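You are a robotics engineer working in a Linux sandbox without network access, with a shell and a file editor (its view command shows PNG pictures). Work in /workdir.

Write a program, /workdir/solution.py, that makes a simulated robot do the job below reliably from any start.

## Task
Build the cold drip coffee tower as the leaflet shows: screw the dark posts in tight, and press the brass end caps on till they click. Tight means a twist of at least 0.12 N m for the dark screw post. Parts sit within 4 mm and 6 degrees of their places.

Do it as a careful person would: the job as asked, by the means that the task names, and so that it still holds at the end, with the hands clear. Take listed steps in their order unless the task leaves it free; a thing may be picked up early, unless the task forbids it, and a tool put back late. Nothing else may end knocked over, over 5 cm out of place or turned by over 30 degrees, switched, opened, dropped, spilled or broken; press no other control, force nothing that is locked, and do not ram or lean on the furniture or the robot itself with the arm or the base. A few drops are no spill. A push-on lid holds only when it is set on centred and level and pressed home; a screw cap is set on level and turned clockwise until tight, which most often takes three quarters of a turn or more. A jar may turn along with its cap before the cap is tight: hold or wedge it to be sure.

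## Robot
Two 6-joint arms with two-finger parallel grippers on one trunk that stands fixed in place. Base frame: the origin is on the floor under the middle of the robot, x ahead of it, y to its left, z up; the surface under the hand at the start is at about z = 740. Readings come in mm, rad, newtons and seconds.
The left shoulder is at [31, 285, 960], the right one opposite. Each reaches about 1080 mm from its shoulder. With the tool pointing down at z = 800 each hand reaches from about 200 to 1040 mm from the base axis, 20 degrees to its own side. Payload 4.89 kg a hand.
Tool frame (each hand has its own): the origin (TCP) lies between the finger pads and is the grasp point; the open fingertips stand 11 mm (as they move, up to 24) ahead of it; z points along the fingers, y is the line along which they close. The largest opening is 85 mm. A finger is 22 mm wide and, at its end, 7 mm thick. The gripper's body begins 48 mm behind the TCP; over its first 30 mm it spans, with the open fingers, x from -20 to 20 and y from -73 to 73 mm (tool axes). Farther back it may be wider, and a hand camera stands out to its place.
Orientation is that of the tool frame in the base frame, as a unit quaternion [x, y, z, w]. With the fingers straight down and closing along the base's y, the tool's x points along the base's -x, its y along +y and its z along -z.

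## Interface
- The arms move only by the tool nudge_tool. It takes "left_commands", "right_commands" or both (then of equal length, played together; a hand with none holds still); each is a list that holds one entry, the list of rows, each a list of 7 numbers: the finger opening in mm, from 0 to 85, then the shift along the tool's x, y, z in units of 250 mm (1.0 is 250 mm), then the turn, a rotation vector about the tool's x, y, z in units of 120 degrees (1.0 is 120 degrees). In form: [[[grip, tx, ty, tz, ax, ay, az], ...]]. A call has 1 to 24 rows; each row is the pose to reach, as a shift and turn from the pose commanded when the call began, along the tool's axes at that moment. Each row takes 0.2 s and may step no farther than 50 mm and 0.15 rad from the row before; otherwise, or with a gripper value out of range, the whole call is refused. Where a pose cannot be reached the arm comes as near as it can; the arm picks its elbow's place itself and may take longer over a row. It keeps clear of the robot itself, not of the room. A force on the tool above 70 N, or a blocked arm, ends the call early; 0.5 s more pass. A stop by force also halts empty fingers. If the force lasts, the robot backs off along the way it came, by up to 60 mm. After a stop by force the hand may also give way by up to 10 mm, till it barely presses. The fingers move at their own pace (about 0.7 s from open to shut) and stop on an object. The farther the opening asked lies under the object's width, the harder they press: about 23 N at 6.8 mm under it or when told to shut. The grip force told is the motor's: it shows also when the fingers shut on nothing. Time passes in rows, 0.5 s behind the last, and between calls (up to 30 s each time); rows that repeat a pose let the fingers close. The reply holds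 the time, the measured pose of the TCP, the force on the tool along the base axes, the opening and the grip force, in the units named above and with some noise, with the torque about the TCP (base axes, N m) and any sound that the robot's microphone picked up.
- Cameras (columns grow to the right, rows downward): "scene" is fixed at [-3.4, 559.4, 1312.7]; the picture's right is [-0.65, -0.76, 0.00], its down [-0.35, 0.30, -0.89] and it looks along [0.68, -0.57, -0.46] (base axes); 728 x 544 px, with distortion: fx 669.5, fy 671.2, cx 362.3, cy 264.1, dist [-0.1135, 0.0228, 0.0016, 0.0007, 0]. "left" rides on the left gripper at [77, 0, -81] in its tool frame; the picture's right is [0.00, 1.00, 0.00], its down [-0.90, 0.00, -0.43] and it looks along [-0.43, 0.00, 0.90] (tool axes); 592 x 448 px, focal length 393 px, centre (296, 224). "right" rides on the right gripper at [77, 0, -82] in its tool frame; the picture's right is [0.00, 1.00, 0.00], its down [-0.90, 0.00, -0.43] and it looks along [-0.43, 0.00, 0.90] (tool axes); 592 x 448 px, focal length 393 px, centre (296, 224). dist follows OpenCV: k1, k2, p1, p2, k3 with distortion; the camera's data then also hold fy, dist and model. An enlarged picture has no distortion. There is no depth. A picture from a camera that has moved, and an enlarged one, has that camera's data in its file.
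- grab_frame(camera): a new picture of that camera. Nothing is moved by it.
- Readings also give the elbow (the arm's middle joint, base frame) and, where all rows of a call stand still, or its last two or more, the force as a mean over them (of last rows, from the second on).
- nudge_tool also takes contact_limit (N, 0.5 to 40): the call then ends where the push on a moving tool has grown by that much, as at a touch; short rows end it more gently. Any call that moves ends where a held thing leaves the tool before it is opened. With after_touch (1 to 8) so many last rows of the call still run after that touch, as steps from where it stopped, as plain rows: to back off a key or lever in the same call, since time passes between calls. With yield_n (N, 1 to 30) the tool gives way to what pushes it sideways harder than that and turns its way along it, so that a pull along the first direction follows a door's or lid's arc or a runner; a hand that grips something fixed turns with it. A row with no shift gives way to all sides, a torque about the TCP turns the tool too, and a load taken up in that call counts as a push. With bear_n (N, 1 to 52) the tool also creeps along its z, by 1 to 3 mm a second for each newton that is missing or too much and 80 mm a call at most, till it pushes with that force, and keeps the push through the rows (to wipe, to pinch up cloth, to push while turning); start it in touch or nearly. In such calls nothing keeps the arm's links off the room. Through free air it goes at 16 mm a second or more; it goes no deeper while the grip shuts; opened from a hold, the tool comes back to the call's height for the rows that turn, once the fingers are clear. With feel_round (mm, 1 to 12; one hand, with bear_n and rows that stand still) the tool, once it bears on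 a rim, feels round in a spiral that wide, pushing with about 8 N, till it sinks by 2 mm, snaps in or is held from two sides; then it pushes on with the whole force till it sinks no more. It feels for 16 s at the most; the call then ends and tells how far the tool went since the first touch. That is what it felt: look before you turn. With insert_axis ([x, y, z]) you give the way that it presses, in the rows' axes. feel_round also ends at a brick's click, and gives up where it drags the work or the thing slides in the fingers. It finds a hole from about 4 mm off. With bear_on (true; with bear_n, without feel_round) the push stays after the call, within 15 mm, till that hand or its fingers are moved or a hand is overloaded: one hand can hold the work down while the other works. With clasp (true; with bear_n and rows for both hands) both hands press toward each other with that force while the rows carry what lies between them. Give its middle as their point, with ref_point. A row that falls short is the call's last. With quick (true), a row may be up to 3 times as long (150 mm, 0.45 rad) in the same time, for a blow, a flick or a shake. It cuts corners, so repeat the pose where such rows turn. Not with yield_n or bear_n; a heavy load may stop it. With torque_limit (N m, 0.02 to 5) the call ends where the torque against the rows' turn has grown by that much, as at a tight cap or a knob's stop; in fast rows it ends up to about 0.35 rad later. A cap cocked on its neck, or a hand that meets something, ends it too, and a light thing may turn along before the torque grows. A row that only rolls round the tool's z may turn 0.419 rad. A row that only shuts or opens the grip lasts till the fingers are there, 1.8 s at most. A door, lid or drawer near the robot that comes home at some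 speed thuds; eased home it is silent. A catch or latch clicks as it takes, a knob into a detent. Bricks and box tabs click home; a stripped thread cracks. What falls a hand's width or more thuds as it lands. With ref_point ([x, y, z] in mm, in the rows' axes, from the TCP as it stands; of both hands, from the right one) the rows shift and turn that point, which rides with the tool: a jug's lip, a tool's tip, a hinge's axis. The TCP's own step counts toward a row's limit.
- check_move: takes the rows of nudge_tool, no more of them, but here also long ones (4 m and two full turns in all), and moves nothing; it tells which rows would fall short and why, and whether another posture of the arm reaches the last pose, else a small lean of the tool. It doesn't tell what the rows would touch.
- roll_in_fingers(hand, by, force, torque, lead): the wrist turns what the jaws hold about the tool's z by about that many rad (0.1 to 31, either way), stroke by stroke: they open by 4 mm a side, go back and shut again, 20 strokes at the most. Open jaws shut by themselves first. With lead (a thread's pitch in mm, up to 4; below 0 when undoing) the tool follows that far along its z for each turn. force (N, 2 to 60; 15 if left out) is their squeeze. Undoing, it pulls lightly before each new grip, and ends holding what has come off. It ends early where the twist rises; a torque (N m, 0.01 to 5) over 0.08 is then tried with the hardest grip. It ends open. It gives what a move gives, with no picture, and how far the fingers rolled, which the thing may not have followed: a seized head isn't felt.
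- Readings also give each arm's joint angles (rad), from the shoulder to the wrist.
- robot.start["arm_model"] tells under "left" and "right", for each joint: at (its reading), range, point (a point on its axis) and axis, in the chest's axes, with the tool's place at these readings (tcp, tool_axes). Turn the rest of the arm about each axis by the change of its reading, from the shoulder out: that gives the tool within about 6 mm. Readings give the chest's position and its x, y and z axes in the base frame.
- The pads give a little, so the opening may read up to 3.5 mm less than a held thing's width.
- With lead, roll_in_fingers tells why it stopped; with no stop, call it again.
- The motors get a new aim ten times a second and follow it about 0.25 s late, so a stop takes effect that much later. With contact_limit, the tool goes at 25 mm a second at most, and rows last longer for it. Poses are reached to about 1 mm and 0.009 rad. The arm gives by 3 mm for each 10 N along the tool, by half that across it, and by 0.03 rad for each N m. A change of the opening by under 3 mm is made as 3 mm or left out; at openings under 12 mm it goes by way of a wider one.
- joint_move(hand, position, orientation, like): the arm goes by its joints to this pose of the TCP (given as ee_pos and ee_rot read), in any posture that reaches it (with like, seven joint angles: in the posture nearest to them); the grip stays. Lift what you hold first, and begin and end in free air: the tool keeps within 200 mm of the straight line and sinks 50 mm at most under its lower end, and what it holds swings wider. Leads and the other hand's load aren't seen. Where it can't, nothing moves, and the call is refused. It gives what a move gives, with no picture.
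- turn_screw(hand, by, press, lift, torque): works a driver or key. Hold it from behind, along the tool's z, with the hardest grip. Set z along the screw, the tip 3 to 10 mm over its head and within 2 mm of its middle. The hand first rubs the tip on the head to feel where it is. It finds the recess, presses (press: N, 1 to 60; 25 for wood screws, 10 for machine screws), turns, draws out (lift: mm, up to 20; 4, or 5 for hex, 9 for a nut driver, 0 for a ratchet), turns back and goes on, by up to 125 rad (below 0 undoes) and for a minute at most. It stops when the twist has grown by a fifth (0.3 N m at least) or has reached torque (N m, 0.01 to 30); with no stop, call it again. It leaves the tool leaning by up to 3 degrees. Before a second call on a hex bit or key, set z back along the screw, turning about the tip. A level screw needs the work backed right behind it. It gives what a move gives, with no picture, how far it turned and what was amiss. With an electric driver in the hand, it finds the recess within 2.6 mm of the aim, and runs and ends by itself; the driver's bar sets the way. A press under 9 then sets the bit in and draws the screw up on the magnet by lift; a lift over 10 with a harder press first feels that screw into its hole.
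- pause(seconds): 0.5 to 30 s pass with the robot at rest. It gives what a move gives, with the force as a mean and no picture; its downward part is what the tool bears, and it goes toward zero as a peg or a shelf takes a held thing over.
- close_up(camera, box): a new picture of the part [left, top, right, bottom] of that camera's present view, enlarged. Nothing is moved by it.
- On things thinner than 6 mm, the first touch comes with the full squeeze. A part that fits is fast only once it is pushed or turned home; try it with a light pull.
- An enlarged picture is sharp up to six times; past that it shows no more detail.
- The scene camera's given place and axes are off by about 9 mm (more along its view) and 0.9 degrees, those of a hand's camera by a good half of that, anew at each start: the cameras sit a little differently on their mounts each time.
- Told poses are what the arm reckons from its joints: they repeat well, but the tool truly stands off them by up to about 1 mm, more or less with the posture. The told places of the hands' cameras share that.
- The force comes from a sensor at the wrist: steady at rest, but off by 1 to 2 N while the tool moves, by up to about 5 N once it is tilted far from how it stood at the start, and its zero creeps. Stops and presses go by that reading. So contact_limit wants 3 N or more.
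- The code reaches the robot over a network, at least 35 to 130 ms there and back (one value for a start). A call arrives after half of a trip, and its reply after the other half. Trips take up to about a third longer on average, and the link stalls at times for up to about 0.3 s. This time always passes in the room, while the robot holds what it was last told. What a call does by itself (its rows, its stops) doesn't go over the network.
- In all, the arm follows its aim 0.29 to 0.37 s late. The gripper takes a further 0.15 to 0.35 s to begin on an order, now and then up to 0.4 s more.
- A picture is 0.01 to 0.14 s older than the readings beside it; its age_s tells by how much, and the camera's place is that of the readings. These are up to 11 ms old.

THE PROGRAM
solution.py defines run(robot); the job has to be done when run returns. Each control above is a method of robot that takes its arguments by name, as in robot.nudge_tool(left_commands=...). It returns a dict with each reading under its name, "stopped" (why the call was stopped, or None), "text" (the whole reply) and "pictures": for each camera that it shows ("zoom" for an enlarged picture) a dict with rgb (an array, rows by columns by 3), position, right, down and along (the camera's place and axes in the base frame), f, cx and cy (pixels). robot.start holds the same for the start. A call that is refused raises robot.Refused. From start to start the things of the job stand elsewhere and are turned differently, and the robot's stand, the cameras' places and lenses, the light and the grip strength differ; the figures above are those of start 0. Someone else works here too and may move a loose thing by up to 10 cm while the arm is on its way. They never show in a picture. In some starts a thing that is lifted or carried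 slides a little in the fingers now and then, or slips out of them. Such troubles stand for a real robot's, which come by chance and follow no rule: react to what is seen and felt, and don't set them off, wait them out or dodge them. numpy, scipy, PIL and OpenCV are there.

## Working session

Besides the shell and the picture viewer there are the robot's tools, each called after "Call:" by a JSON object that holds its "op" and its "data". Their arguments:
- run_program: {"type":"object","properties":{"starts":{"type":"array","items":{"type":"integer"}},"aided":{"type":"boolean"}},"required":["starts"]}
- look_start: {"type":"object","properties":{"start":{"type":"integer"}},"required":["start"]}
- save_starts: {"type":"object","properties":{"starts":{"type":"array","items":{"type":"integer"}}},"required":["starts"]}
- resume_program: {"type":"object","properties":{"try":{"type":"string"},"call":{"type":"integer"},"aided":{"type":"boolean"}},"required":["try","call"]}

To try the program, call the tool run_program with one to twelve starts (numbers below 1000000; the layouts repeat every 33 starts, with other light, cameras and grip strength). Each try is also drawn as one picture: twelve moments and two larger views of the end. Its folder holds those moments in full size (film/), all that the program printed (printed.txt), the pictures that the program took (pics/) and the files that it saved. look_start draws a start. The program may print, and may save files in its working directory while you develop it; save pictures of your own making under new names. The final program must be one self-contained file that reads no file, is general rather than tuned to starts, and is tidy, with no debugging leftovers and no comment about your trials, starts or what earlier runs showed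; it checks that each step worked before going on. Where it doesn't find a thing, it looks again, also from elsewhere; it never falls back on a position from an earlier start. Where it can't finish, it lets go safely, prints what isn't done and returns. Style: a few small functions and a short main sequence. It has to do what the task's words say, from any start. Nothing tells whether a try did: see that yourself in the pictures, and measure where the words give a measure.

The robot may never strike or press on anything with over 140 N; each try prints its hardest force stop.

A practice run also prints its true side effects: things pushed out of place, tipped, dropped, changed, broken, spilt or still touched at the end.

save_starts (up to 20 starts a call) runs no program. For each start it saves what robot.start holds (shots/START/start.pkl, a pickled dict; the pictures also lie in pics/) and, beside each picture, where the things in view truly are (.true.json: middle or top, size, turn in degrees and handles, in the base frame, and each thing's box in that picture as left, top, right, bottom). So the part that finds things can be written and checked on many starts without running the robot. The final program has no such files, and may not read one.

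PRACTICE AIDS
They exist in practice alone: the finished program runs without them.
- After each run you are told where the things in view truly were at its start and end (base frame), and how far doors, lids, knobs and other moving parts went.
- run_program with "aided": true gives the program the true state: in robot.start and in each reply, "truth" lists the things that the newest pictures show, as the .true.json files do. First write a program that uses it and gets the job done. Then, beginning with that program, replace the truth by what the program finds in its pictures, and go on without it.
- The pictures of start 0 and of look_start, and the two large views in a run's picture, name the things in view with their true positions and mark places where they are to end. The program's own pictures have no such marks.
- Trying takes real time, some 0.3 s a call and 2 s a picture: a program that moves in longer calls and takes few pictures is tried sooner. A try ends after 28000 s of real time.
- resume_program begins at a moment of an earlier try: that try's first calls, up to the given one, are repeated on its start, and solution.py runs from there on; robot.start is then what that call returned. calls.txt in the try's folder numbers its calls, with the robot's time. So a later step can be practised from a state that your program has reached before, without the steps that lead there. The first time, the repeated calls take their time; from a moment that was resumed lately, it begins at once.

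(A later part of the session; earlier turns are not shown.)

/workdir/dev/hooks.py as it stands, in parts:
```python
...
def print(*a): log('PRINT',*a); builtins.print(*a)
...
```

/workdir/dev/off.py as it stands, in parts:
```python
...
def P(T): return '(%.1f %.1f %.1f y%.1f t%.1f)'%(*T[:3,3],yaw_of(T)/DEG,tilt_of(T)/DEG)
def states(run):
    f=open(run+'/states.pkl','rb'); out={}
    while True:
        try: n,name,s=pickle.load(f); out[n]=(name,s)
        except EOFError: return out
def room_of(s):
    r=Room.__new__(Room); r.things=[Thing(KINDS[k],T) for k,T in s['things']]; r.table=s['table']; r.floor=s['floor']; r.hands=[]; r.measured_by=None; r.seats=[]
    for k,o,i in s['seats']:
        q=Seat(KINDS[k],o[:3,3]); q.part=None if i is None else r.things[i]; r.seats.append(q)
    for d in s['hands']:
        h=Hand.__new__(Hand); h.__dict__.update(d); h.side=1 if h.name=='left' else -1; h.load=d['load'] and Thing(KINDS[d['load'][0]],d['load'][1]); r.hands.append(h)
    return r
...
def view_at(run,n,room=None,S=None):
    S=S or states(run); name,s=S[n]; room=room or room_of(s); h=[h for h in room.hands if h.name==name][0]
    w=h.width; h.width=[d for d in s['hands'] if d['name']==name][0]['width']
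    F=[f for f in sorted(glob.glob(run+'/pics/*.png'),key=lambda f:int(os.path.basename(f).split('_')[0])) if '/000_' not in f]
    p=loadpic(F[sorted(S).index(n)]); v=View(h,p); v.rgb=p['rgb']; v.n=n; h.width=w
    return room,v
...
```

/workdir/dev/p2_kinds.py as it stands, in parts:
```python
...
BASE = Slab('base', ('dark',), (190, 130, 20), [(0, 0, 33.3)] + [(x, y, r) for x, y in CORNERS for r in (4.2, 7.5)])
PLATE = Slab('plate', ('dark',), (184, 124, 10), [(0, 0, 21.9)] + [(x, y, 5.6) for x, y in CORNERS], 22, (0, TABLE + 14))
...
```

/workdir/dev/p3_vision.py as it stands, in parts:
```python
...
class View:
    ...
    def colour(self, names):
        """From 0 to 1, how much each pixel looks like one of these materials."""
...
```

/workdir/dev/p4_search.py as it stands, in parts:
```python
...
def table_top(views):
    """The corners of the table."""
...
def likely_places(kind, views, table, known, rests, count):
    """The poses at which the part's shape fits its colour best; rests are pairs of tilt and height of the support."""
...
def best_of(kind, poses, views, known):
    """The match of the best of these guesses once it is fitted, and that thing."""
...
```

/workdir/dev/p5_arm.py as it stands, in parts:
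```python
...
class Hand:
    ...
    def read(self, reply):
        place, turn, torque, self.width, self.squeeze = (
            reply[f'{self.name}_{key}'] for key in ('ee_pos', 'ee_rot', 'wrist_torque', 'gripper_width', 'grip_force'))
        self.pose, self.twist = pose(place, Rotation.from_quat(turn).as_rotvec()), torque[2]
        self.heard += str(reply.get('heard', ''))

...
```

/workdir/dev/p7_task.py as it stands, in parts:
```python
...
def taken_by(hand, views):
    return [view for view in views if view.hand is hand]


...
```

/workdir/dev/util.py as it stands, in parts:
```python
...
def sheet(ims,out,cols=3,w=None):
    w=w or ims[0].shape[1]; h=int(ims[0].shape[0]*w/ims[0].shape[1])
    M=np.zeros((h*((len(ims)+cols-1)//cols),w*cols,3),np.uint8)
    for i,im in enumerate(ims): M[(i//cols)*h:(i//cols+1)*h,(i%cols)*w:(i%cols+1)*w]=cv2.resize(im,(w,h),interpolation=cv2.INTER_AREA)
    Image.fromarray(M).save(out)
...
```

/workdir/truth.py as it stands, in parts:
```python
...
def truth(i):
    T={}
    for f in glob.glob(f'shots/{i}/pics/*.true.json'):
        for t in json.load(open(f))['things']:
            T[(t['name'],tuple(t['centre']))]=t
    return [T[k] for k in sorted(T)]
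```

```bash
cd /workdir; cat dev/hooks.py dev/off.py dev/t_cz.py dev/t_survey.py dev/x_survey.py dev/x_resume.py dev/t_plan.py lg.sh sl.sh dev/v.py; ls runs
```

```text
# ================= dev hooks =================
import builtins, time, pickle, functools, traceback, os
_t0=time.time(); _S={'t':0,'pic':0,'room':None,'calls':0}
def log(*a):
    builtins.print('[%4.0f|%4.0f|c%d]'%(time.time()-_t0,_S['t'],_S['calls']),*a,file=open('log.txt','a'))
def print(*a): log('PRINT',*a); builtins.print(*a)
def P(T): return '(%.1f %.1f %.1f y%.1f t%.1f)'%(*T[:3,3],yaw_of(T)/DEG,tilt_of(T)/DEG)
def Q(h,T): q=h.config(T); return '(%.1f %.1f %.1f y%.0f t%.0f)'%(*q[:3],q[3]/DEG,q[4]/DEG)
def wrapf(name,fmt,owner=None):
    f=getattr(owner,name) if owner else globals()[name]
    def g(*a,**k):
        t=time.process_time(); r=f(*a,**k); m=fmt(r,*a,**k)
        if m: log(name,m,'%.1fs'%(time.process_time()-t) if time.process_time()-t>1 else '')
        return r
    setattr(owner,name,g) if owner else globals().__setitem__(name,g)
_read=Hand.read
def _rd(s,r): _read(s,r); _S['t']=r['t']; s.last=r
Hand.read=_rd
_play=Hand.play
def _pl(s,poses,**k):
    _S['calls']+=1
    try: return _play(s,poses,**k)
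    finally:
        r=s.last
        log('  play',s.name[0],len(poses),k or '',Q(s,s.pose),'err',(s.pose-poses[-1])[:3,3].round(1),'g%.0f w%.1f sq%.0f'%(s.grip,s.width,s.squeeze),r[s.name+'_ft_force'],'tw',s.twist,r.get('heard') or '',(r['stopped'] or '')[-60:])
Hand.play=_pl
KINDS={k.name:k for k in KIT+[BATTEN]}
def snap(room): return dict(things=[(t.kind.name,t.pose) for t in room.things],tower=[room.things.index(t) for t in room.tower()],table=room.table,floor=room.floor,
    seats=[(s.kind.name,s.offset,room.things.index(s.part) if s.part in room.things else None) for s in room.seats],
    hands=[dict(name=h.name,mount=h.mount,mount_error=h.mount_error,table_tint=h.table_tint,width=h.width,grip=h.grip,pose=h.pose,load=h.load and (h.load.kind.name,h.load.pose)) for h in room.hands])
_pic=Hand.picture
def _pi(s):
    _S['calls']+=1; r=s.robot.grab_frame(camera=s.name); v=View(s,r['pictures'][s.name]); _S['truth']=r.get('truth'); v.n=_S['calls']; log('  picture',s.name,v.n)
    pickle.dump((v.n,s.name,snap(_S['room'])),open('states.pkl','ab')); return v
Hand.picture=_pi
_ri=Room.__init__
def _rinit(s,r): _ri(s,r); _S['room']=s
Room.__init__=_rinit
_follow=follow
def follow(group,views,screens,freedom,pivot=None):
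    b=group[0].pose; r=_follow(group,views,screens,freedom,pivot); a=group[0].pose
    log(' follow',group[0].kind.name,len(group),'views',len(views),'score %.2f'%r,'moved',(apply(a,group[0].kind.middle)-apply(b,group[0].kind.middle)).round(1),(turn_of(a@inv(b))/DEG).round(1),P(a),terr(group[0])); return r
wrapf('find',lambda r,kind,views,table,known,hints=():kind.name+' '+(P(r.pose)+' %.2f'%match([r],facing(r,views),known) if r else 'NONE'))
wrapf('calibrate',lambda r,h,*a:'%s %s %s'%(h.name,h.mount_error[:3,3].round(1),(turn_of(h.mount_error)/DEG).round(2)))
wrapf('best_plan',lambda p,room,parts,goal,*a:parts[0].kind.name+(' cost %.1f %s w%.0f hc%.1f from %s pick %s lift %d place %s drop %d stroke %.1f'%(p.cost,p.hand.name,p.hold.width,p.hold.cost,P(p.thing.pose),Q(p.hand,p.pick),p.lift,Q(p.hand,p.place),p.drop,p.stroke) if p else ' NONE'))
wrapf('lower',lambda r,*a:'high %.1f'%r)
wrapf('press_home',lambda r,*a:str(r))
wrapf('screw_tight',lambda r,h,*a:'done twist %.2f'%h.twist)
wrapf('install',lambda r,room,plan,seat:'DONE '+seat.kind.name+' '+P(seat.part.pose))
wrapf('set_aside',lambda r,room,t,*a:t.kind.name+' '+str(r))
def terr(t):
    T=_S.get('truth')
    if not T: return ''
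    T=T['things'] if isinstance(T,dict) else T
    x=min(T,key=lambda x:norm(t.middle-x['centre'])); d=x['centre']-t.middle
    return 'TRUE%s t%s'%(d.round(1),x.get('tilt')) if norm(d)<30 else ''
def _slid(r,h,v):
    h0=Thing(r.kind,v.tool@h.first_sight[1]); return '%s slid %.1f nominal %s'%(r.kind.name,-(inv(h.first_sight[1])@h.load.pose)[2,3],terr(h0))
wrapf('inspect_load',_slid)
wrapf('in_the_way',lambda r,room,t:t.kind.name if r else '')
_run=run
def run(robot):
    try: (globals().get('DEVRUN') or _run)(robot)
    except BaseException: log(traceback.format_exc()); raise
import glob,sys,time
for m in sorted(glob.glob('/workdir/dev/p[1-7]_*.py')): exec(compile(open(m).read(),m,'exec'))
exec(open('/workdir/dev/util.py').read())
sys.path.insert(0,'/workdir'); from truth import truth
KINDS={k.name:k for k in KIT+[BATTEN]}
def P(T): return '(%.1f %.1f %.1f y%.1f t%.1f)'%(*T[:3,3],yaw_of(T)/DEG,tilt_of(T)/DEG)
def states(run):
    f=open(run+'/states.pkl','rb'); out={}
    while True:
        try: n,name,s=pickle.load(f); out[n]=(name,s)
        except EOFError: return out
def room_of(s):
    r=Room.__new__(Room); r.things=[Thing(KINDS[k],T) for k,T in s['things']]; r.table=s['table']; r.floor=s['floor']; r.hands=[]; r.measured_by=None; r.seats=[]
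    for k,o,i in s['seats']:
        q=Seat(KINDS[k],o[:3,3]); q.part=None if i is None else r.things[i]; r.seats.append(q)
    for d in s['hands']:
        h=Hand.__new__(Hand); h.__dict__.update(d); h.side=1 if h.name=='left' else -1; h.load=d['load'] and Thing(KINDS[d['load'][0]],d['load'][1]); r.hands.append(h)
    return r
def picfile(run,n):
    S=sorted(states(run)); F=[f for f in sorted(glob.glob(run+'/pics/*.png'),key=lambda f:int(os.path.basename(f).split('_')[0])) if '/000_' not in f]
    return F[S.index(n)]
def view_at(run,n,room=None,S=None):
    S=S or states(run); name,s=S[n]; room=room or room_of(s); h=[h for h in room.hands if h.name==name][0]
    w=h.width; h.width=[d for d in s['hands'] if d['name']==name][0]['width']
    F=[f for f in sorted(glob.glob(run+'/pics/*.png'),key=lambda f:int(os.path.basename(f).split('_')[0])) if '/000_' not in f]
    p=loadpic(F[sorted(S).index(n)]); v=View(h,p); v.rgb=p['rgb']; v.n=n; h.width=w
    return room,v
def draw(v,things,screens=None,col=(255,0,0),im=None,k=1):
    im=cv2.resize(v.rgb,None,fx=k,fy=k,interpolation=cv2.INTER_CUBIC) if im is None else im
    for e in edges_in(things,[v],things if screens is None else screens): dots(im,(e.at+.5)*k-.5,col,0.8)
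    cv2.putText(im,str(v.n),(5,18),0,.6,(255,255,0),2)
    return im
def crop(v,im,p,size,k=1):
    u=v.pixels(p)*k; s=int(size*k); M=np.float32([[1,0,s-u[0]],[0,1,s-u[1]]])
    return cv2.warpAffine(im,M,(2*s,2*s))
exec(open('/workdir/dev/off.py').read())
for run in sys.argv[1:]:
    s=int(run.split('start')[1]); S=states(run); ns=sorted(S); room=room_of(S[ns[0]][1]); t0=time.time()
    V=[view_at(run,n,room,S)[1] for n in ns if S[n][1]['floor']>TABLE]; C=[view_at(run,n,room,S)[1] for n in ns if S[n][1]['floor']==TABLE][:8]
    calls=[V[:18],V[18:]]
    sweep=lambda room,again=False: (print('AGAIN') if again else None) or (calls.pop(0) if calls else [])
    look=lambda room,hand,*a: [C.pop(0)] if C else []
    make_way=lambda *a:0
    first_survey(room); T=truth(s%33)
    print(s,[(h.mount_error[:3,3].round(1),(turn_of(h.mount_error)/DEG).round(2)) for h in room.hands])
    out=[]
    for x in T:
        t=min(room.things,key=lambda t:norm(t.middle-x['centre'])); out.append('%s%s%.0f'%(t.kind.name[:3],str((t.middle-x['centre']).round(1).tolist()).replace(' ',''),100*match([t],facing(t,V[:18]),room.things)))
    print(' '.join(out),[round(100*match([t],facing(t,V[:18]),room.things)) for t in room.of_kind(CAP,RACK,STAND,LEAFLET)])
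    pickle.dump(dict(S[ns[0]][1],things=[(t.kind.name,t.pose) for t in room.things],table=room.table,floor=TABLE,hands=[dict(d,mount_error=h.mount_error,table_tint=h.table_tint) for d,h in zip(S[ns[0]][1]['hands'],room.hands)]),open(f'/workdir/worlds/{s%33}.pkl','wb'))
exec(open('/workdir/dev/off.py').read())
NAMES={'base':'tower base','plate':'tower plate','dark post':'dark screw','pale post':'pale long','cap':'end cap','lid':'lid','globe':'water globe'}
def cmp(t,T):
    c=[x for x in T if NAMES.get(t.kind.name,t.kind.name) in x['name']]
    if not c or t.kind in (CAP,DARK_POST): return ''
    d=min((t.middle-x['centre'] for x in c),key=norm)
    return '' if norm(d)<3.5 else '!%.0f'%norm(d)
for run in sys.argv[1:]:
    s=int(run.split('start')[1]); S=states(run); ns=sorted(S); room=room_of(S[ns[0]][1]); t0=time.time()
    V=[view_at(run,n,room,S)[1] for n in ns if S[n][1]['floor']>TABLE]; C=[view_at(run,n,room,S)[1] for n in ns if S[n][1]['floor']==TABLE][:8]
    calls=[V[:18],V[18:]]
    sweep=lambda room,again=False: (print('AGAIN') if again else None) or (calls.pop(0) if calls else [])
    look=lambda room,hand,*a: [C.pop(0)] if C else []
    make_way=lambda *a:0
    first_survey(room); T=truth(s%33)
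    print(s,'%.0fs'%(time.time()-t0),[k.name for k in lacking(room,KIT)],' '.join('%s%.0f%s'%(t.kind.name[:3],100*match([t],facing(t,V[:18]),room.things),cmp(t,T)) for t in room.things if t.kind is not BATTEN),flush=True)
    pickle.dump(dict(S[ns[0]][1],things=[(t.kind.name,t.pose) for t in room.things],table=room.table,floor=TABLE,hands=[dict(d,mount_error=h.mount_error,table_tint=h.table_tint) for d,h in zip(S[ns[0]][1]['hands'],room.hands)]),open(f'/workdir/worlds/{s%33}.pkl','wb'))
    sheet([draw(v,room.things) for v in V[:18]],f'pics/f{s}.png',5,384)
def DEVRUN(robot):
    room=Room(robot); first_survey(room); pickle.dump(snap(room),open('world.pkl','wb'))
def DEVRUN(robot):
    run_,n=open('/workdir/dev/resume.txt').read().split(); n=int(n); f=open(f'/workdir/runs/{run_}/states.pkl','rb')
    while True:
        k,name,s=pickle.load(f)
        if k==n: break
    _S['calls']=n; r=Room.__new__(Room); _S['room']=r
    r.things=[Thing(KINDS[k],T) for k,T in s['things']]; r.table=s['table']; r.floor=s['floor']; r.hands=[]; r.measured_by=None; r.seats=[]
    for k,o,i in s['seats']:
        q=Seat(KINDS[k],o[:3,3]); q.part=None if i is None else r.things[i]; r.seats.append(q)
    rep=robot.pause(seconds=0.5)
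    for d in s['hands']:
        h=Hand.__new__(Hand); h.__dict__.update(d); h.side=1 if h.name=='left' else -1; h.robot=robot; h.heard=''; h.came_from=None
        h.load=d['load'] and Thing(KINDS[d['load'][0]],d['load'][1]); h.read(rep); r.hands.append(h)
    RESUMED(r)
def RESUMED(r):
    build(r)
exec(open('/workdir/dev/off.py').read())
import pickle
def Q(h,T): q=h.config(T); return '(%.0f %.0f %.0f y%.0f t%.0f)'%(*q[:3],q[3]/DEG,q[4]/DEG)
COST=[]
def fake_move(h,goal,*a,**k): h.pose=goal; COST.append(goal)
Hand.move=fake_move
def dry(room,verbose):
    base=room.of_kind(BASE)[0].pose
    room.seats=[Seat(kind,(x,y,z)) for kind,places,z in STEPS for x,y in sorted(places,key=lambda place:-apply(base,[*place,0])[0])]
    for h in room.hands: h.pose=upright(450,450*h.side,1150)@DOWN; h.width=85
    out=[]
    for t in [t for t in room.others(*room.tower()) if isinstance(t.kind,Round)]:
        if in_the_way(room,t):
            for spot in stopovers(room,t):
                if best_plan(room,[t],spot): t.pose=spot; out.append("aside "+t.kind.name+P(spot)); break
    for seat in room.seats:
        t0=time.time(); goal=room.goal(seat); loose=[t for t in room.others(*room.tower()) if t.kind is seat.kind]
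        p=best_plan(room,loose,goal,seat.kind is DARK_POST); note=''
        if not p:
            for t in loose[:1]:
                for spot in stopovers(room,t):
                    q=best_plan(room,[t],spot)
                    if q and (tilt_of(spot)<tilt_of(t.pose)-1 or best_plan(room,[Thing(t.kind,spot)],goal,seat.kind is DARK_POST)):
                        t.pose=spot; note='R'; p=best_plan(room,[t],goal,seat.kind is DARK_POST); break
        if not p:
            out.append(seat.kind.name[:4]+'=NONE'); loose[0].pose=goal; seat.part=loose[0]; continue
        t1=time.time(); h=p.hand; COST.clear()
        try:
            make_way(room,h); h.width=p.hold.width+SPARE; note+='a'; travel(room,h,backed(p.pick)); note=note[:-1]
            room.things.remove(p.thing); h.load=Thing(p.thing.kind,inv(p.hold.tool)); h.width=p.hold.width; h.pose=raised(p.pick,p.lift)
            note+='b'; travel(room,h,raised(p.place,p.drop)); note=note[:-1]
        except Trouble as e: note+='!'
        if p.thing not in room.things: room.things.append(p.thing)
        if verbose: print('%-9s %.1f %s w%.0f hc%.1f pick %s lift %d place %s drop %d stroke %.1f %s | %.1fs %.1fs legs %d'%(seat.kind.name,p.cost,p.hand.name[0],p.hold.width,p.hold.cost,Q(h,p.pick),p.lift,Q(h,p.place),p.drop,p.stroke,note,t1-t0,time.time()-t1,len(COST)),flush=True)
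        h.load=None; h.pose=backed(p.place); h.width=p.hold.width+SPARE; p.thing.pose=goal; seat.part=p.thing
        out.append('%s%.1f%s'%(seat.kind.name[:3],p.cost,note))
    return out
for a in sys.argv[1:]:
    v=a.endswith('v'); l=int(a.strip('v')); room=room_of(pickle.load(open(f'worlds/{l}.pkl','rb'))); t=time.time()
    r=dry(room,v); print(l,P(room.of_kind(BASE)[0].pose),' '.join(r),'%.0fs'%(time.time()-t),flush=True)
#!/bin/bash
# lg.sh run from to [all]
awk -v a=$2 -v b=$3 '{match($0,/\|c[0-9]+\]/); n=substr($0,RSTART+2,RLENGTH-3)+0; if(n>=a&&n<=b)print}' runs/$1/log.txt | { if [ -z "$4" ]; then grep -v "  play\|  picture\|views 6"; else grep -v "  picture"; fi; } | sed 's/^\[ *[0-9]*| *[0-9]*|//; s/  */ /g; s/ views 1 score//; s/\[0. 0. 0.\] //; s/\[ 0. 0. -0.\] //' | cut -c1-${W:-175}
for r in "$@"; do echo "== $r"; grep "inspect_load\|lower \|PRINT\|press_home" runs/$r/log.txt | sed 's/^\[ *[0-9]*| *[0-9]*|//; s/inspect_load //; s/nominal //; s/TRUE//; s/  */ /g; s/\[ /[/; s/ *$//; s/c[0-9]*\] lower high/H/; s/c[0-9]*\] press_home/P/' | tr '\n' ' ' | sed 's/ c\([0-9]*\)\]/ |\1/g'; echo; done
# v.py run size n[:kind] ... : crops round the held part / a kind, drawn with the state saved at the NEXT picture if +
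exec(open('/workdir/dev/off.py').read())
run='runs/'+sys.argv[1]; size=int(sys.argv[2]); S=states(run); ims=[]
for a in sys.argv[3:]:
    n,_,kind=a.partition(':'); room,v=view_at(run,int(n),None,S); h=v.hand; k=max(1,200//size) if size else 1
    things=list(room.things)
    if h.load:
        part=Thing(h.load.kind,v.tool@h.load.pose); t0=Thing(part.kind,part.pose); part=inspect_load(h,v); things.append(part)
    if kind:
        part=min(room.of_kind(KINDS[kind.replace('_',' ')]),key=lambda t:norm(t.middle-apply(v.tool,(0,0,70)))); t0=Thing(part.kind,part.pose); follow([part],[v],things,leeway(part,7))
    if not size: ims.append(draw(v,things)); continue
    raw=cv2.resize(v.rgb,None,fx=k,fy=k,interpolation=cv2.INTER_CUBIC)
    ims.append(crop(v,raw,part.middle,size,k)); cv2.putText(ims[-1],n,(5,18),0,.6,(255,255,0),2)
    ims.append(crop(v,draw(v,[part],things,im=draw(v,[t0],[],(0,120,255),k=k),k=k),part.middle,size,k))
sheet(ims,'pics/v.png',4 if size else 3,400 if size else 592)
001_start0
004_start3
005_start4
006_start5
007_start100
007_start101
007_start102
007_start103
007_start104
007_start105
007_start106
007_start107
007_start108
007_start109
007_start110
007_start111
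008_start4
009_start4
010_start4
011_start4
012_start4
013_start1
013_start10
013_start18
013_start2
013_start23
013_start4
013_start6
013_start9
014_start10
014_start2
014_start23
014_start4
015_start10
015_start23
015_start37
015_start4
016_start0
016_start10
016_start15
016_start20
017_start0
017_start1
018_start10
018_start15
018_start2
018_start4
```

```bash
cd /workdir; grep -v "  play\|  picture" runs/018_start4/log.txt | head -60 | cut -c1-170; cat truth.py; cat dev/util.py; for r in runs/*; do [ -f $r/states.pkl ] && echo -n "$r "; done
```

```text
[  27|  58|c38] calibrate left [ 1.6  0.2 -3.5] [ 0.14 -0.11 -0.05] 
[  29|  58|c38] calibrate right [2.6 0.  6.4] [ 0.24 -0.28  0.03] 
[  33|  58|c38] find plate (540.9 -269.7 754.0 y-90.0 t0.0) 0.96 1.5s
[  45|  58|c38] find plate (571.8 -49.3 754.0 y-64.1 t0.0) 0.39 6.3s
[  62|  58|c38] find base NONE 8.2s
[  99| 132|c75] find base (957.4 -488.1 764.0 y82.7 t0.0) 0.35 9.3s
[ 100| 132|c75] calibrate left [ 5.2 -4.2 -8.1] [ 0.21 -0.68 -0.09] 
[ 101| 132|c75] calibrate right [ 3.1 -1.7  6.3] [ 0.05 -0.35  0.01] 
[ 112| 132|c75] find leaflet (985.5 -381.1 868.6 y-0.6 t60.0) 0.73 5.9s
[ 116| 132|c75] find rack (786.8 107.9 740.0 y88.4 t0.0) 0.51 1.6s
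[ 117| 132|c75] find dark post (757.1 24.1 752.0 y88.4 t0.0) 0.49 
[ 118| 132|c75] find pale post (820.2 193.0 760.0 y88.4 t0.0) 0.47 
[ 119| 132|c75] find dark post (760.4 193.6 752.0 y88.4 t0.0) 0.48 
[ 121| 132|c75] find pale post (816.0 79.9 760.0 y88.4 t0.0) 0.47 
[ 140| 132|c75] find dark post (758.1 79.1 752.0 y88.4 t0.0) 0.43 14.8s
[ 155| 132|c75] find pale post (759.9 -368.7 784.6 y90.4 t88.6) 0.52 14.6s
[ 170| 132|c75] find dark post (761.7 136.8 740.0 y0.0 t0.0) 0.42 14.2s
[ 184| 132|c75] find pale post (691.9 -211.9 789.6 y-89.4 t89.9) 0.49 14.0s
[ 186| 132|c75] find stand (725.8 -271.8 740.0 y90.0 t0.0) 0.80 1.7s
[ 187| 132|c75] find basket (640.8 -221.9 740.0 y0.0 t0.0) 0.82 
[ 189| 132|c75] find carafe (651.3 -508.6 740.0 y0.0 t0.0) 0.72 2.0s
[ 192| 132|c75] find globe (836.4 -343.7 740.0 y0.0 t0.0) 0.65 3.3s
[ 194| 132|c75] find funnel (816.5 -181.7 740.0 y0.0 t0.0) 0.70 2.2s
[ 195| 132|c75] find lid (543.2 -488.3 740.0 y0.0 t0.0) 0.89 1.1s
[ 196| 132|c75] find screen (518.3 -400.0 740.0 y0.0 t0.0) 0.92 1.1s
[ 197| 132|c75] find cap (519.7 355.5 740.0 y0.0 t0.0) 0.65 
[ 198| 132|c75] find cap (704.2 302.4 740.0 y0.0 t0.0) 0.64 
[ 199| 132|c75] find cap (625.4 203.1 740.0 y0.0 t0.0) 0.59 
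[ 200| 132|c75] find cap (588.1 350.6 740.0 y0.0 t0.0) 0.58 
[ 215| 177|c83] calibrate right [ 1.8 -1.2  6. ] [ 0.11 -0.21  0.05] 1.6s
[ 226| 199|c92] calibrate left [-1.6 -8.1 -9. ] [-0.18 -0.18  0.05] 
[ 226| 199|c92]  follow base 1 views 6 score 0.44 moved [ 0.  -0.5  0. ] [ 0.  0. -0.] (956.5 -487.9 764.0 y82.7 t0.0) 
[ 226| 199|c92]  follow plate 1 views 6 score 0.95 moved [-1.3 -1.3  0. ] [ 0.   0.  -0.3] (540.6 -269.7 754.0 y-90.0 t0.0) TRUE[-0.6 -0.3  0. ] t0
[ 226| 199|c92]  follow plate 1 views 6 score 0.48 moved [-0.3 -0.1  0. ] [ 0.   0.  -0.1] (568.9 -47.3 754.0 y-64.3 t0.0) TRUE[ 0.1 -0.7 -9. ] t0
[ 226| 199|c92]  follow leaflet 1 views 6 score 0.75 moved [ 0.1 -0.3  0. ] [-0. -0. -0.] (985.6 -381.4 868.6 y-0.6 t60.0) 
[ 227| 199|c92]  follow rack 1 views 6 score 0.67 moved [-1.4 -3.3  0. ] [0.  0.  0.1] (785.4 104.6 740.0 y88.5 t0.0) 
[ 227| 199|c92]  follow dark post 1 views 6 score 0.73 moved [-3.4 -2.7  0. ] [0. 0. 0.] (753.6 21.4 752.0 y88.4 t0.0) 
[ 227| 199|c92]  follow pale post 1 views 6 score 0.57 moved [-1.6 -5.2  0. ] [0. 0. 0.] (818.6 187.7 760.0 y88.4 t0.0) TRUE[-1.6  0.3 -0.5] t0
[ 227| 199|c92]  follow dark post 1 views 6 score 0.59 moved [-1.2 -4.4  0. ] [0. 0. 0.] (759.2 189.2 752.0 y88.4 t0.0) TRUE[-2.2 -0.2  0. ] t0
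[ 227| 199|c92]  follow pale post 1 views 6 score 0.65 moved [-1.3 -4.1  0. ] [0. 0. 0.] (814.7 75.8 760.0 y88.4 t0.0) TRUE[-0.7  0.2 -0.5] t0
[ 227| 199|c92]  follow dark post 1 views 6 score 0.65 moved [-2.5 -1.8  0. ] [0. 0. 0.] (755.5 77.3 752.0 y88.4 t0.0) 
[ 227| 199|c92]  follow pale post 1 views 6 score 0.57 moved [ 0.2 -0.4 -0.2] [0.2 0.  0.1] (760.3 -369.1 784.1 y90.4 t88.3) 
[ 228| 199|c92]  follow dark post 1 views 6 score 0.40 moved [-3.2 -3.2  0. ] [0. 0. 0.] (758.4 133.7 740.0 y0.0 t0.0) TRUE[-3.4 -0.7 12. ] t0
[ 228| 199|c92]  follow pale post 1 views 6 score 0.47 moved [-0.1 -0.3 -0.7] [-0.4  0.   0.1] (691.8 -212.2 788.3 y-90.3 t89.5) 
[ 228| 199|c92]  follow stand 1 views 6 score 0.79 moved [ 0.1 -0.3  0. ] [0. 0. 0.] (725.9 -272.1 740.0 y90.0 t0.0) 
[ 228| 199|c92]  follow basket 1 views 6 score 0.84 moved [-0.  -0.1  0. ] [0. 0. 0.] (640.8 -222.1 740.0 y0.0 t0.0) TRUE[0.2 0.1 0. ] t0
[ 228| 199|c92]  follow carafe 1 views 6 score 0.73 moved [-0.  -0.2  0. ] [0. 0. 0.] (651.3 -508.8 740.0 y0.0 t0.0) TRUE[-1.3 -0.2  0. ] t0
[ 228| 199|c92]  follow globe 1 views 6 score 0.65 moved [ 0.1 -0.4  0. ] [0. 0. 0.] (836.5 -344.0 740.0 y0.0 t0.0) TRUE[-0.5  0.   0. ] t0
[ 228| 199|c92]  follow funnel 1 views 6 score 0.71 moved [ 0.2 -0.2  0. ] [0. 0. 0.] (816.7 -181.9 740.0 y0.0 t0.0) TRUE[-0.7 -0.1  0. ] t0
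[ 229| 199|c92]  follow lid 1 views 6 score 0.87 moved [-0.  -0.1  0. ] [0. 0. 0.] (543.2 -488.4 740.0 y0.0 t0.0) TRUE[-1.2 -0.6 -0.5] t0
[ 229| 199|c92]  follow screen 1 views 6 score 0.93 moved [-0.2 -0.1  0. ] [0. 0. 0.] (518.2 -400.0 740.0 y0.0 t0.0) TRUE[-1.2  0.  -0.5] t0
[ 229| 199|c92]  follow cap 1 views 6 score 0.73 moved [-1.7 -2.4  0. ] [0. 0. 0.] (518.0 353.1 740.0 y0.0 t0.0) 
[ 229| 199|c92]  follow cap 1 views 6 score 0.69 moved [-1.8 -2.3  0. ] [0. 0. 0.] (702.5 300.1 740.0 y0.0 t0.0) 
[ 229| 199|c92]  follow cap 1 views 6 score 0.71 moved [-0.5 -3.2  0. ] [0. 0. 0.] (624.9 199.9 740.0 y0.0 t0.0) TRUE[-0.9  0.1 -0.5] t0
[ 229| 199|c92]  follow cap 1 views 6 score 0.71 moved [-1.  -2.3  0. ] [0. 0. 0.] (587.1 348.3 740.0 y0.0 t0.0) 
[ 229| 199|c92] best_plan globe cost 3.8 right w55 hc2.4 from (836.5 -344.0 740.0 y0.0 t0.0) pick (833.0 -344.0 871.2 y-0 t30) lift 35 place (952.9 -487.5 1135.2 y-7 t30)
[ 236| 199|c92] best_plan dark post NONE 6.8s
[ 238| 199|c92] best_plan dark post cost 0.2 right w22 hc0.0 from (753.6 21.4 752.0 y88.4 t0.0) pick (752.9 20.7 847.6 y43 t15) lift 35 place (812.4 19.1 847.6 y43 t15) d
[ 240| 199|c92] best_plan dark post NONE 2.1s
[ 242| 199|c92] best_plan dark post cost 0.1 right w22 hc0.0 from (753.6 21.4 752.0 y88.4 t0.0) pick (753.6 21.4 844.6 y58 t-0) lift 35 place (753.2 21.4 844.6 y58 t0) dr
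import pickle,json,glob
def truth(i):
    T={}
    for f in glob.glob(f'shots/{i}/pics/*.true.json'):
        for t in json.load(open(f))['things']:
            T[(t['name'],tuple(t['centre']))]=t
    return [T[k] for k in sorted(T)]
import json,glob,os,sys,pickle
import numpy as np, cv2
from PIL import Image
def loadpic(f):
    d=json.load(open(f[:-4]+'.json')); d={k:(np.array(v) if isinstance(v,list) else v) for k,v in d.items()}
    d['rgb']=np.array(Image.open(f).convert('RGB')); return d
def sheet(ims,out,cols=3,w=None):
    w=w or ims[0].shape[1]; h=int(ims[0].shape[0]*w/ims[0].shape[1])
    M=np.zeros((h*((len(ims)+cols-1)//cols),w*cols,3),np.uint8)
    for i,im in enumerate(ims): M[(i//cols)*h:(i//cols+1)*h,(i%cols)*w:(i%cols+1)*w]=cv2.resize(im,(w,h),interpolation=cv2.INTER_AREA)
    Image.fromarray(M).save(out)
def dots(im,uv,col=(255,0,0),r=1):
    for u in uv:
        if np.all(np.abs(u)<5000): cv2.circle(im,(int(u[0]*16),int(u[1]*16)),int(r*16),col,-1,cv2.LINE_AA,4)
runs/016_start0 runs/016_start10 runs/016_start15 runs/016_start20 runs/017_start0 runs/017_start1 runs/018_start10 runs/018_start15 runs/018_start2 runs/018_start4 
```

View /workdir/start0/pics/000_scene.png

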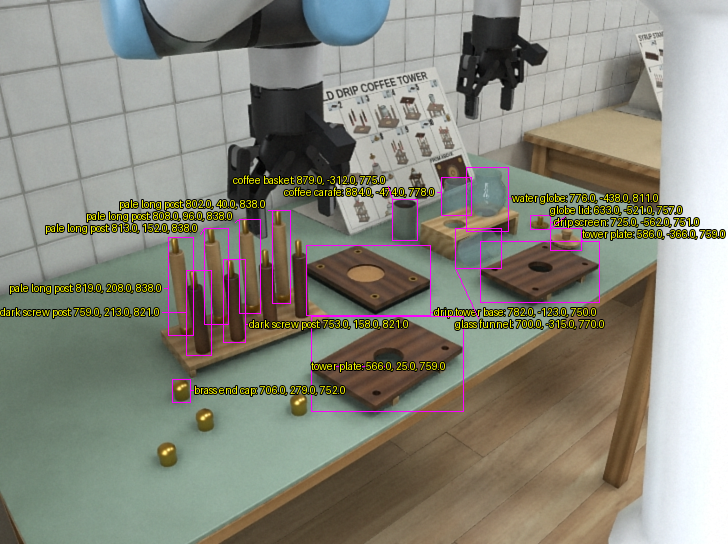

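```bash
cd /workdir; cat > dev/t_b.py <<'E'
exec(open('/workdir/dev/off.py').read())
run='runs/018_start4'; S=states(run); ns=sorted(S); room=room_of(S[ns[-1]][1])
for h in room.hands: h.mount_error=np.eye(4); print(h.name,h.table_tint)
V=[view_at(run,n,room,S)[1] for n in ns[:18]]
ims=[]
for v in V:
    if v.hand.name=='left':
        c=np.dstack([v.colour(('dark',)),v.colour(('table',)),v.colour(('pale',))])
        ims+= [v.rgb,(c*255).astype(np.uint8)]
sheet(ims[:12],'pics/v.png',4,400)
E
python dev/t_b.py
```

```text
left [-0.10258693 -0.1508864   5.1306953 ]
right [-0.14179638 -0.1454438   5.1509094 ]
```

View /workdir/pics/v.png

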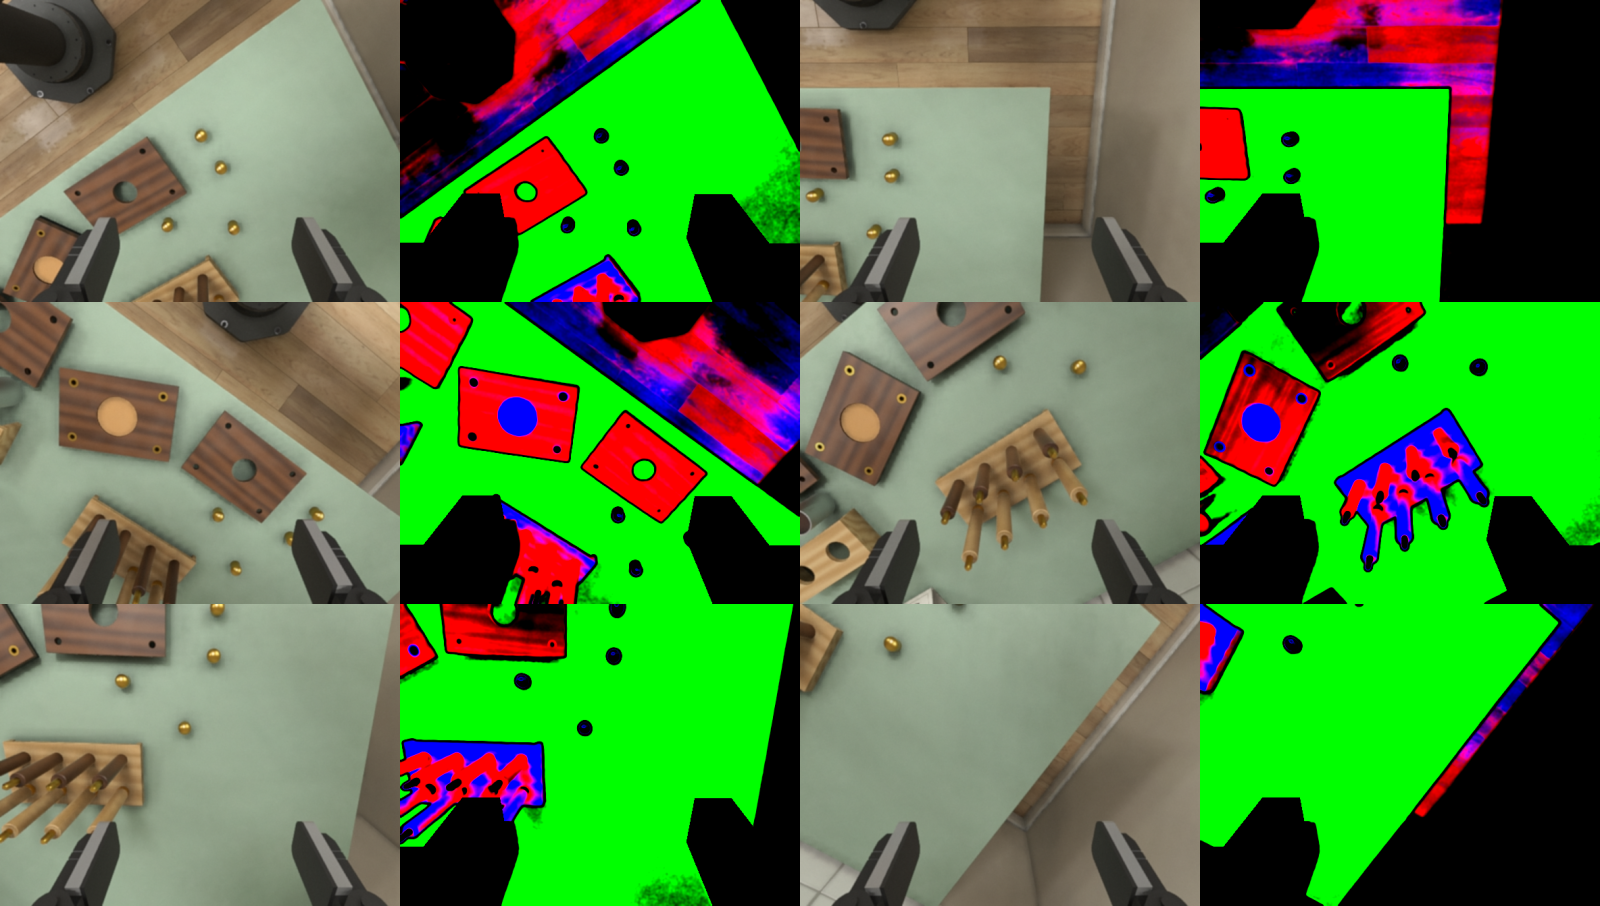

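```bash
cd /workdir; cat > dev/t_b.py <<'E'
exec(open('/workdir/dev/off.py').read())
run='runs/018_start4'; S=states(run); ns=sorted(S); room=room_of(S[ns[-1]][1])
for h in room.hands: h.mount_error=np.eye(4)
V=[view_at(run,n,room,S)[1] for n in ns[:18]]
table=table_top(V); print(table)
for h in room.hands:
    own=taken_by(h,V)
    for kind in (PLATE,BASE):
        L=likely_places(kind,own,table,[],kind.rests,20)
        print(h.name,kind.name,[P(T) for T in L[:20:3]])
        s,t=best_of(kind,L,own,[]); print(s,P(t.pose))
for x in truth(4):
    if 'tower' in x['name']: print(x['name'],x['centre'],x.get('turn'))
E
python dev/t_b.py
```

```text
[[ 432.00012207 -728.          740.        ]
 [1132.         -728.          740.        ]
 [1132.          627.99975586  740.        ]
 [ 432.00012207  627.99975586  740.        ]]
left plate ['(532.0 188.0 754.0 y-90.0 t0.0)', '(580.0 -40.0 754.0 y-60.0 t0.0)', '(536.0 188.0 754.0 y-84.0 t0.0)', '(580.0 -32.0 754.0 y-54.0 t0.0)', '(576.0 -32.0 754.0 y-84.0 t0.0)', '(532.0 180.0 754.0 y66.0 t0.0)', '(572.0 -20.0 754.0 y-66.0 t0.0)']
0.6566926137897474 (546.1 -257.1 754.0 y-89.9 t0.0)
left base ['(584.0 -44.0 740.0 y-66.0 t0.0)', '(580.0 -40.0 740.0 y-72.0 t0.0)', '(532.0 184.0 740.0 y-84.0 t0.0)', '(588.0 -36.0 740.0 y-84.0 t0.0)', '(532.0 184.0 740.0 y-78.0 t0.0)', '(792.0 104.0 740.0 y84.0 t0.0)', '(588.0 -36.0 740.0 y-48.0 t0.0)']
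0.3855142459745652 (518.3 -231.7 740.0 y-0.5 t0.0)
right plate ['(544.0 -268.0 754.0 y-90.0 t0.0)', '(544.0 -272.0 754.0 y-84.0 t0.0)', '(548.0 -276.0 754.0 y78.0 t0.0)', '(572.0 -44.0 754.0 y-90.0 t0.0)', '(568.0 -40.0 754.0 y-84.0 t0.0)', '(552.0 -264.0 754.0 y-72.0 t0.0)', '(568.0 -56.0 754.0 y84.0 t0.0)']
0.6218349747175387 (541.0 -271.0 754.0 y-89.8 t0.0)
right base ['(576.0 -44.0 740.0 y-66.0 t0.0)', '(572.0 -40.0 740.0 y-72.0 t0.0)', '(572.0 -36.0 740.0 y-78.0 t0.0)', '(548.0 -272.0 740.0 y-78.0 t0.0)', '(584.0 -40.0 740.0 y-54.0 t0.0)', '(788.0 112.0 740.0 y84.0 t0.0)', '(804.0 164.0 740.0 y-90.0 t0.0)']
0.606507976087336 (570.1 -46.0 740.0 y-63.7 t0.0)
drip tower base [569.0, -48.0, 750.0] None
tower plate [522.0, 182.0, 759.0] None
tower plate [540.0, -270.0, 759.0] None
```

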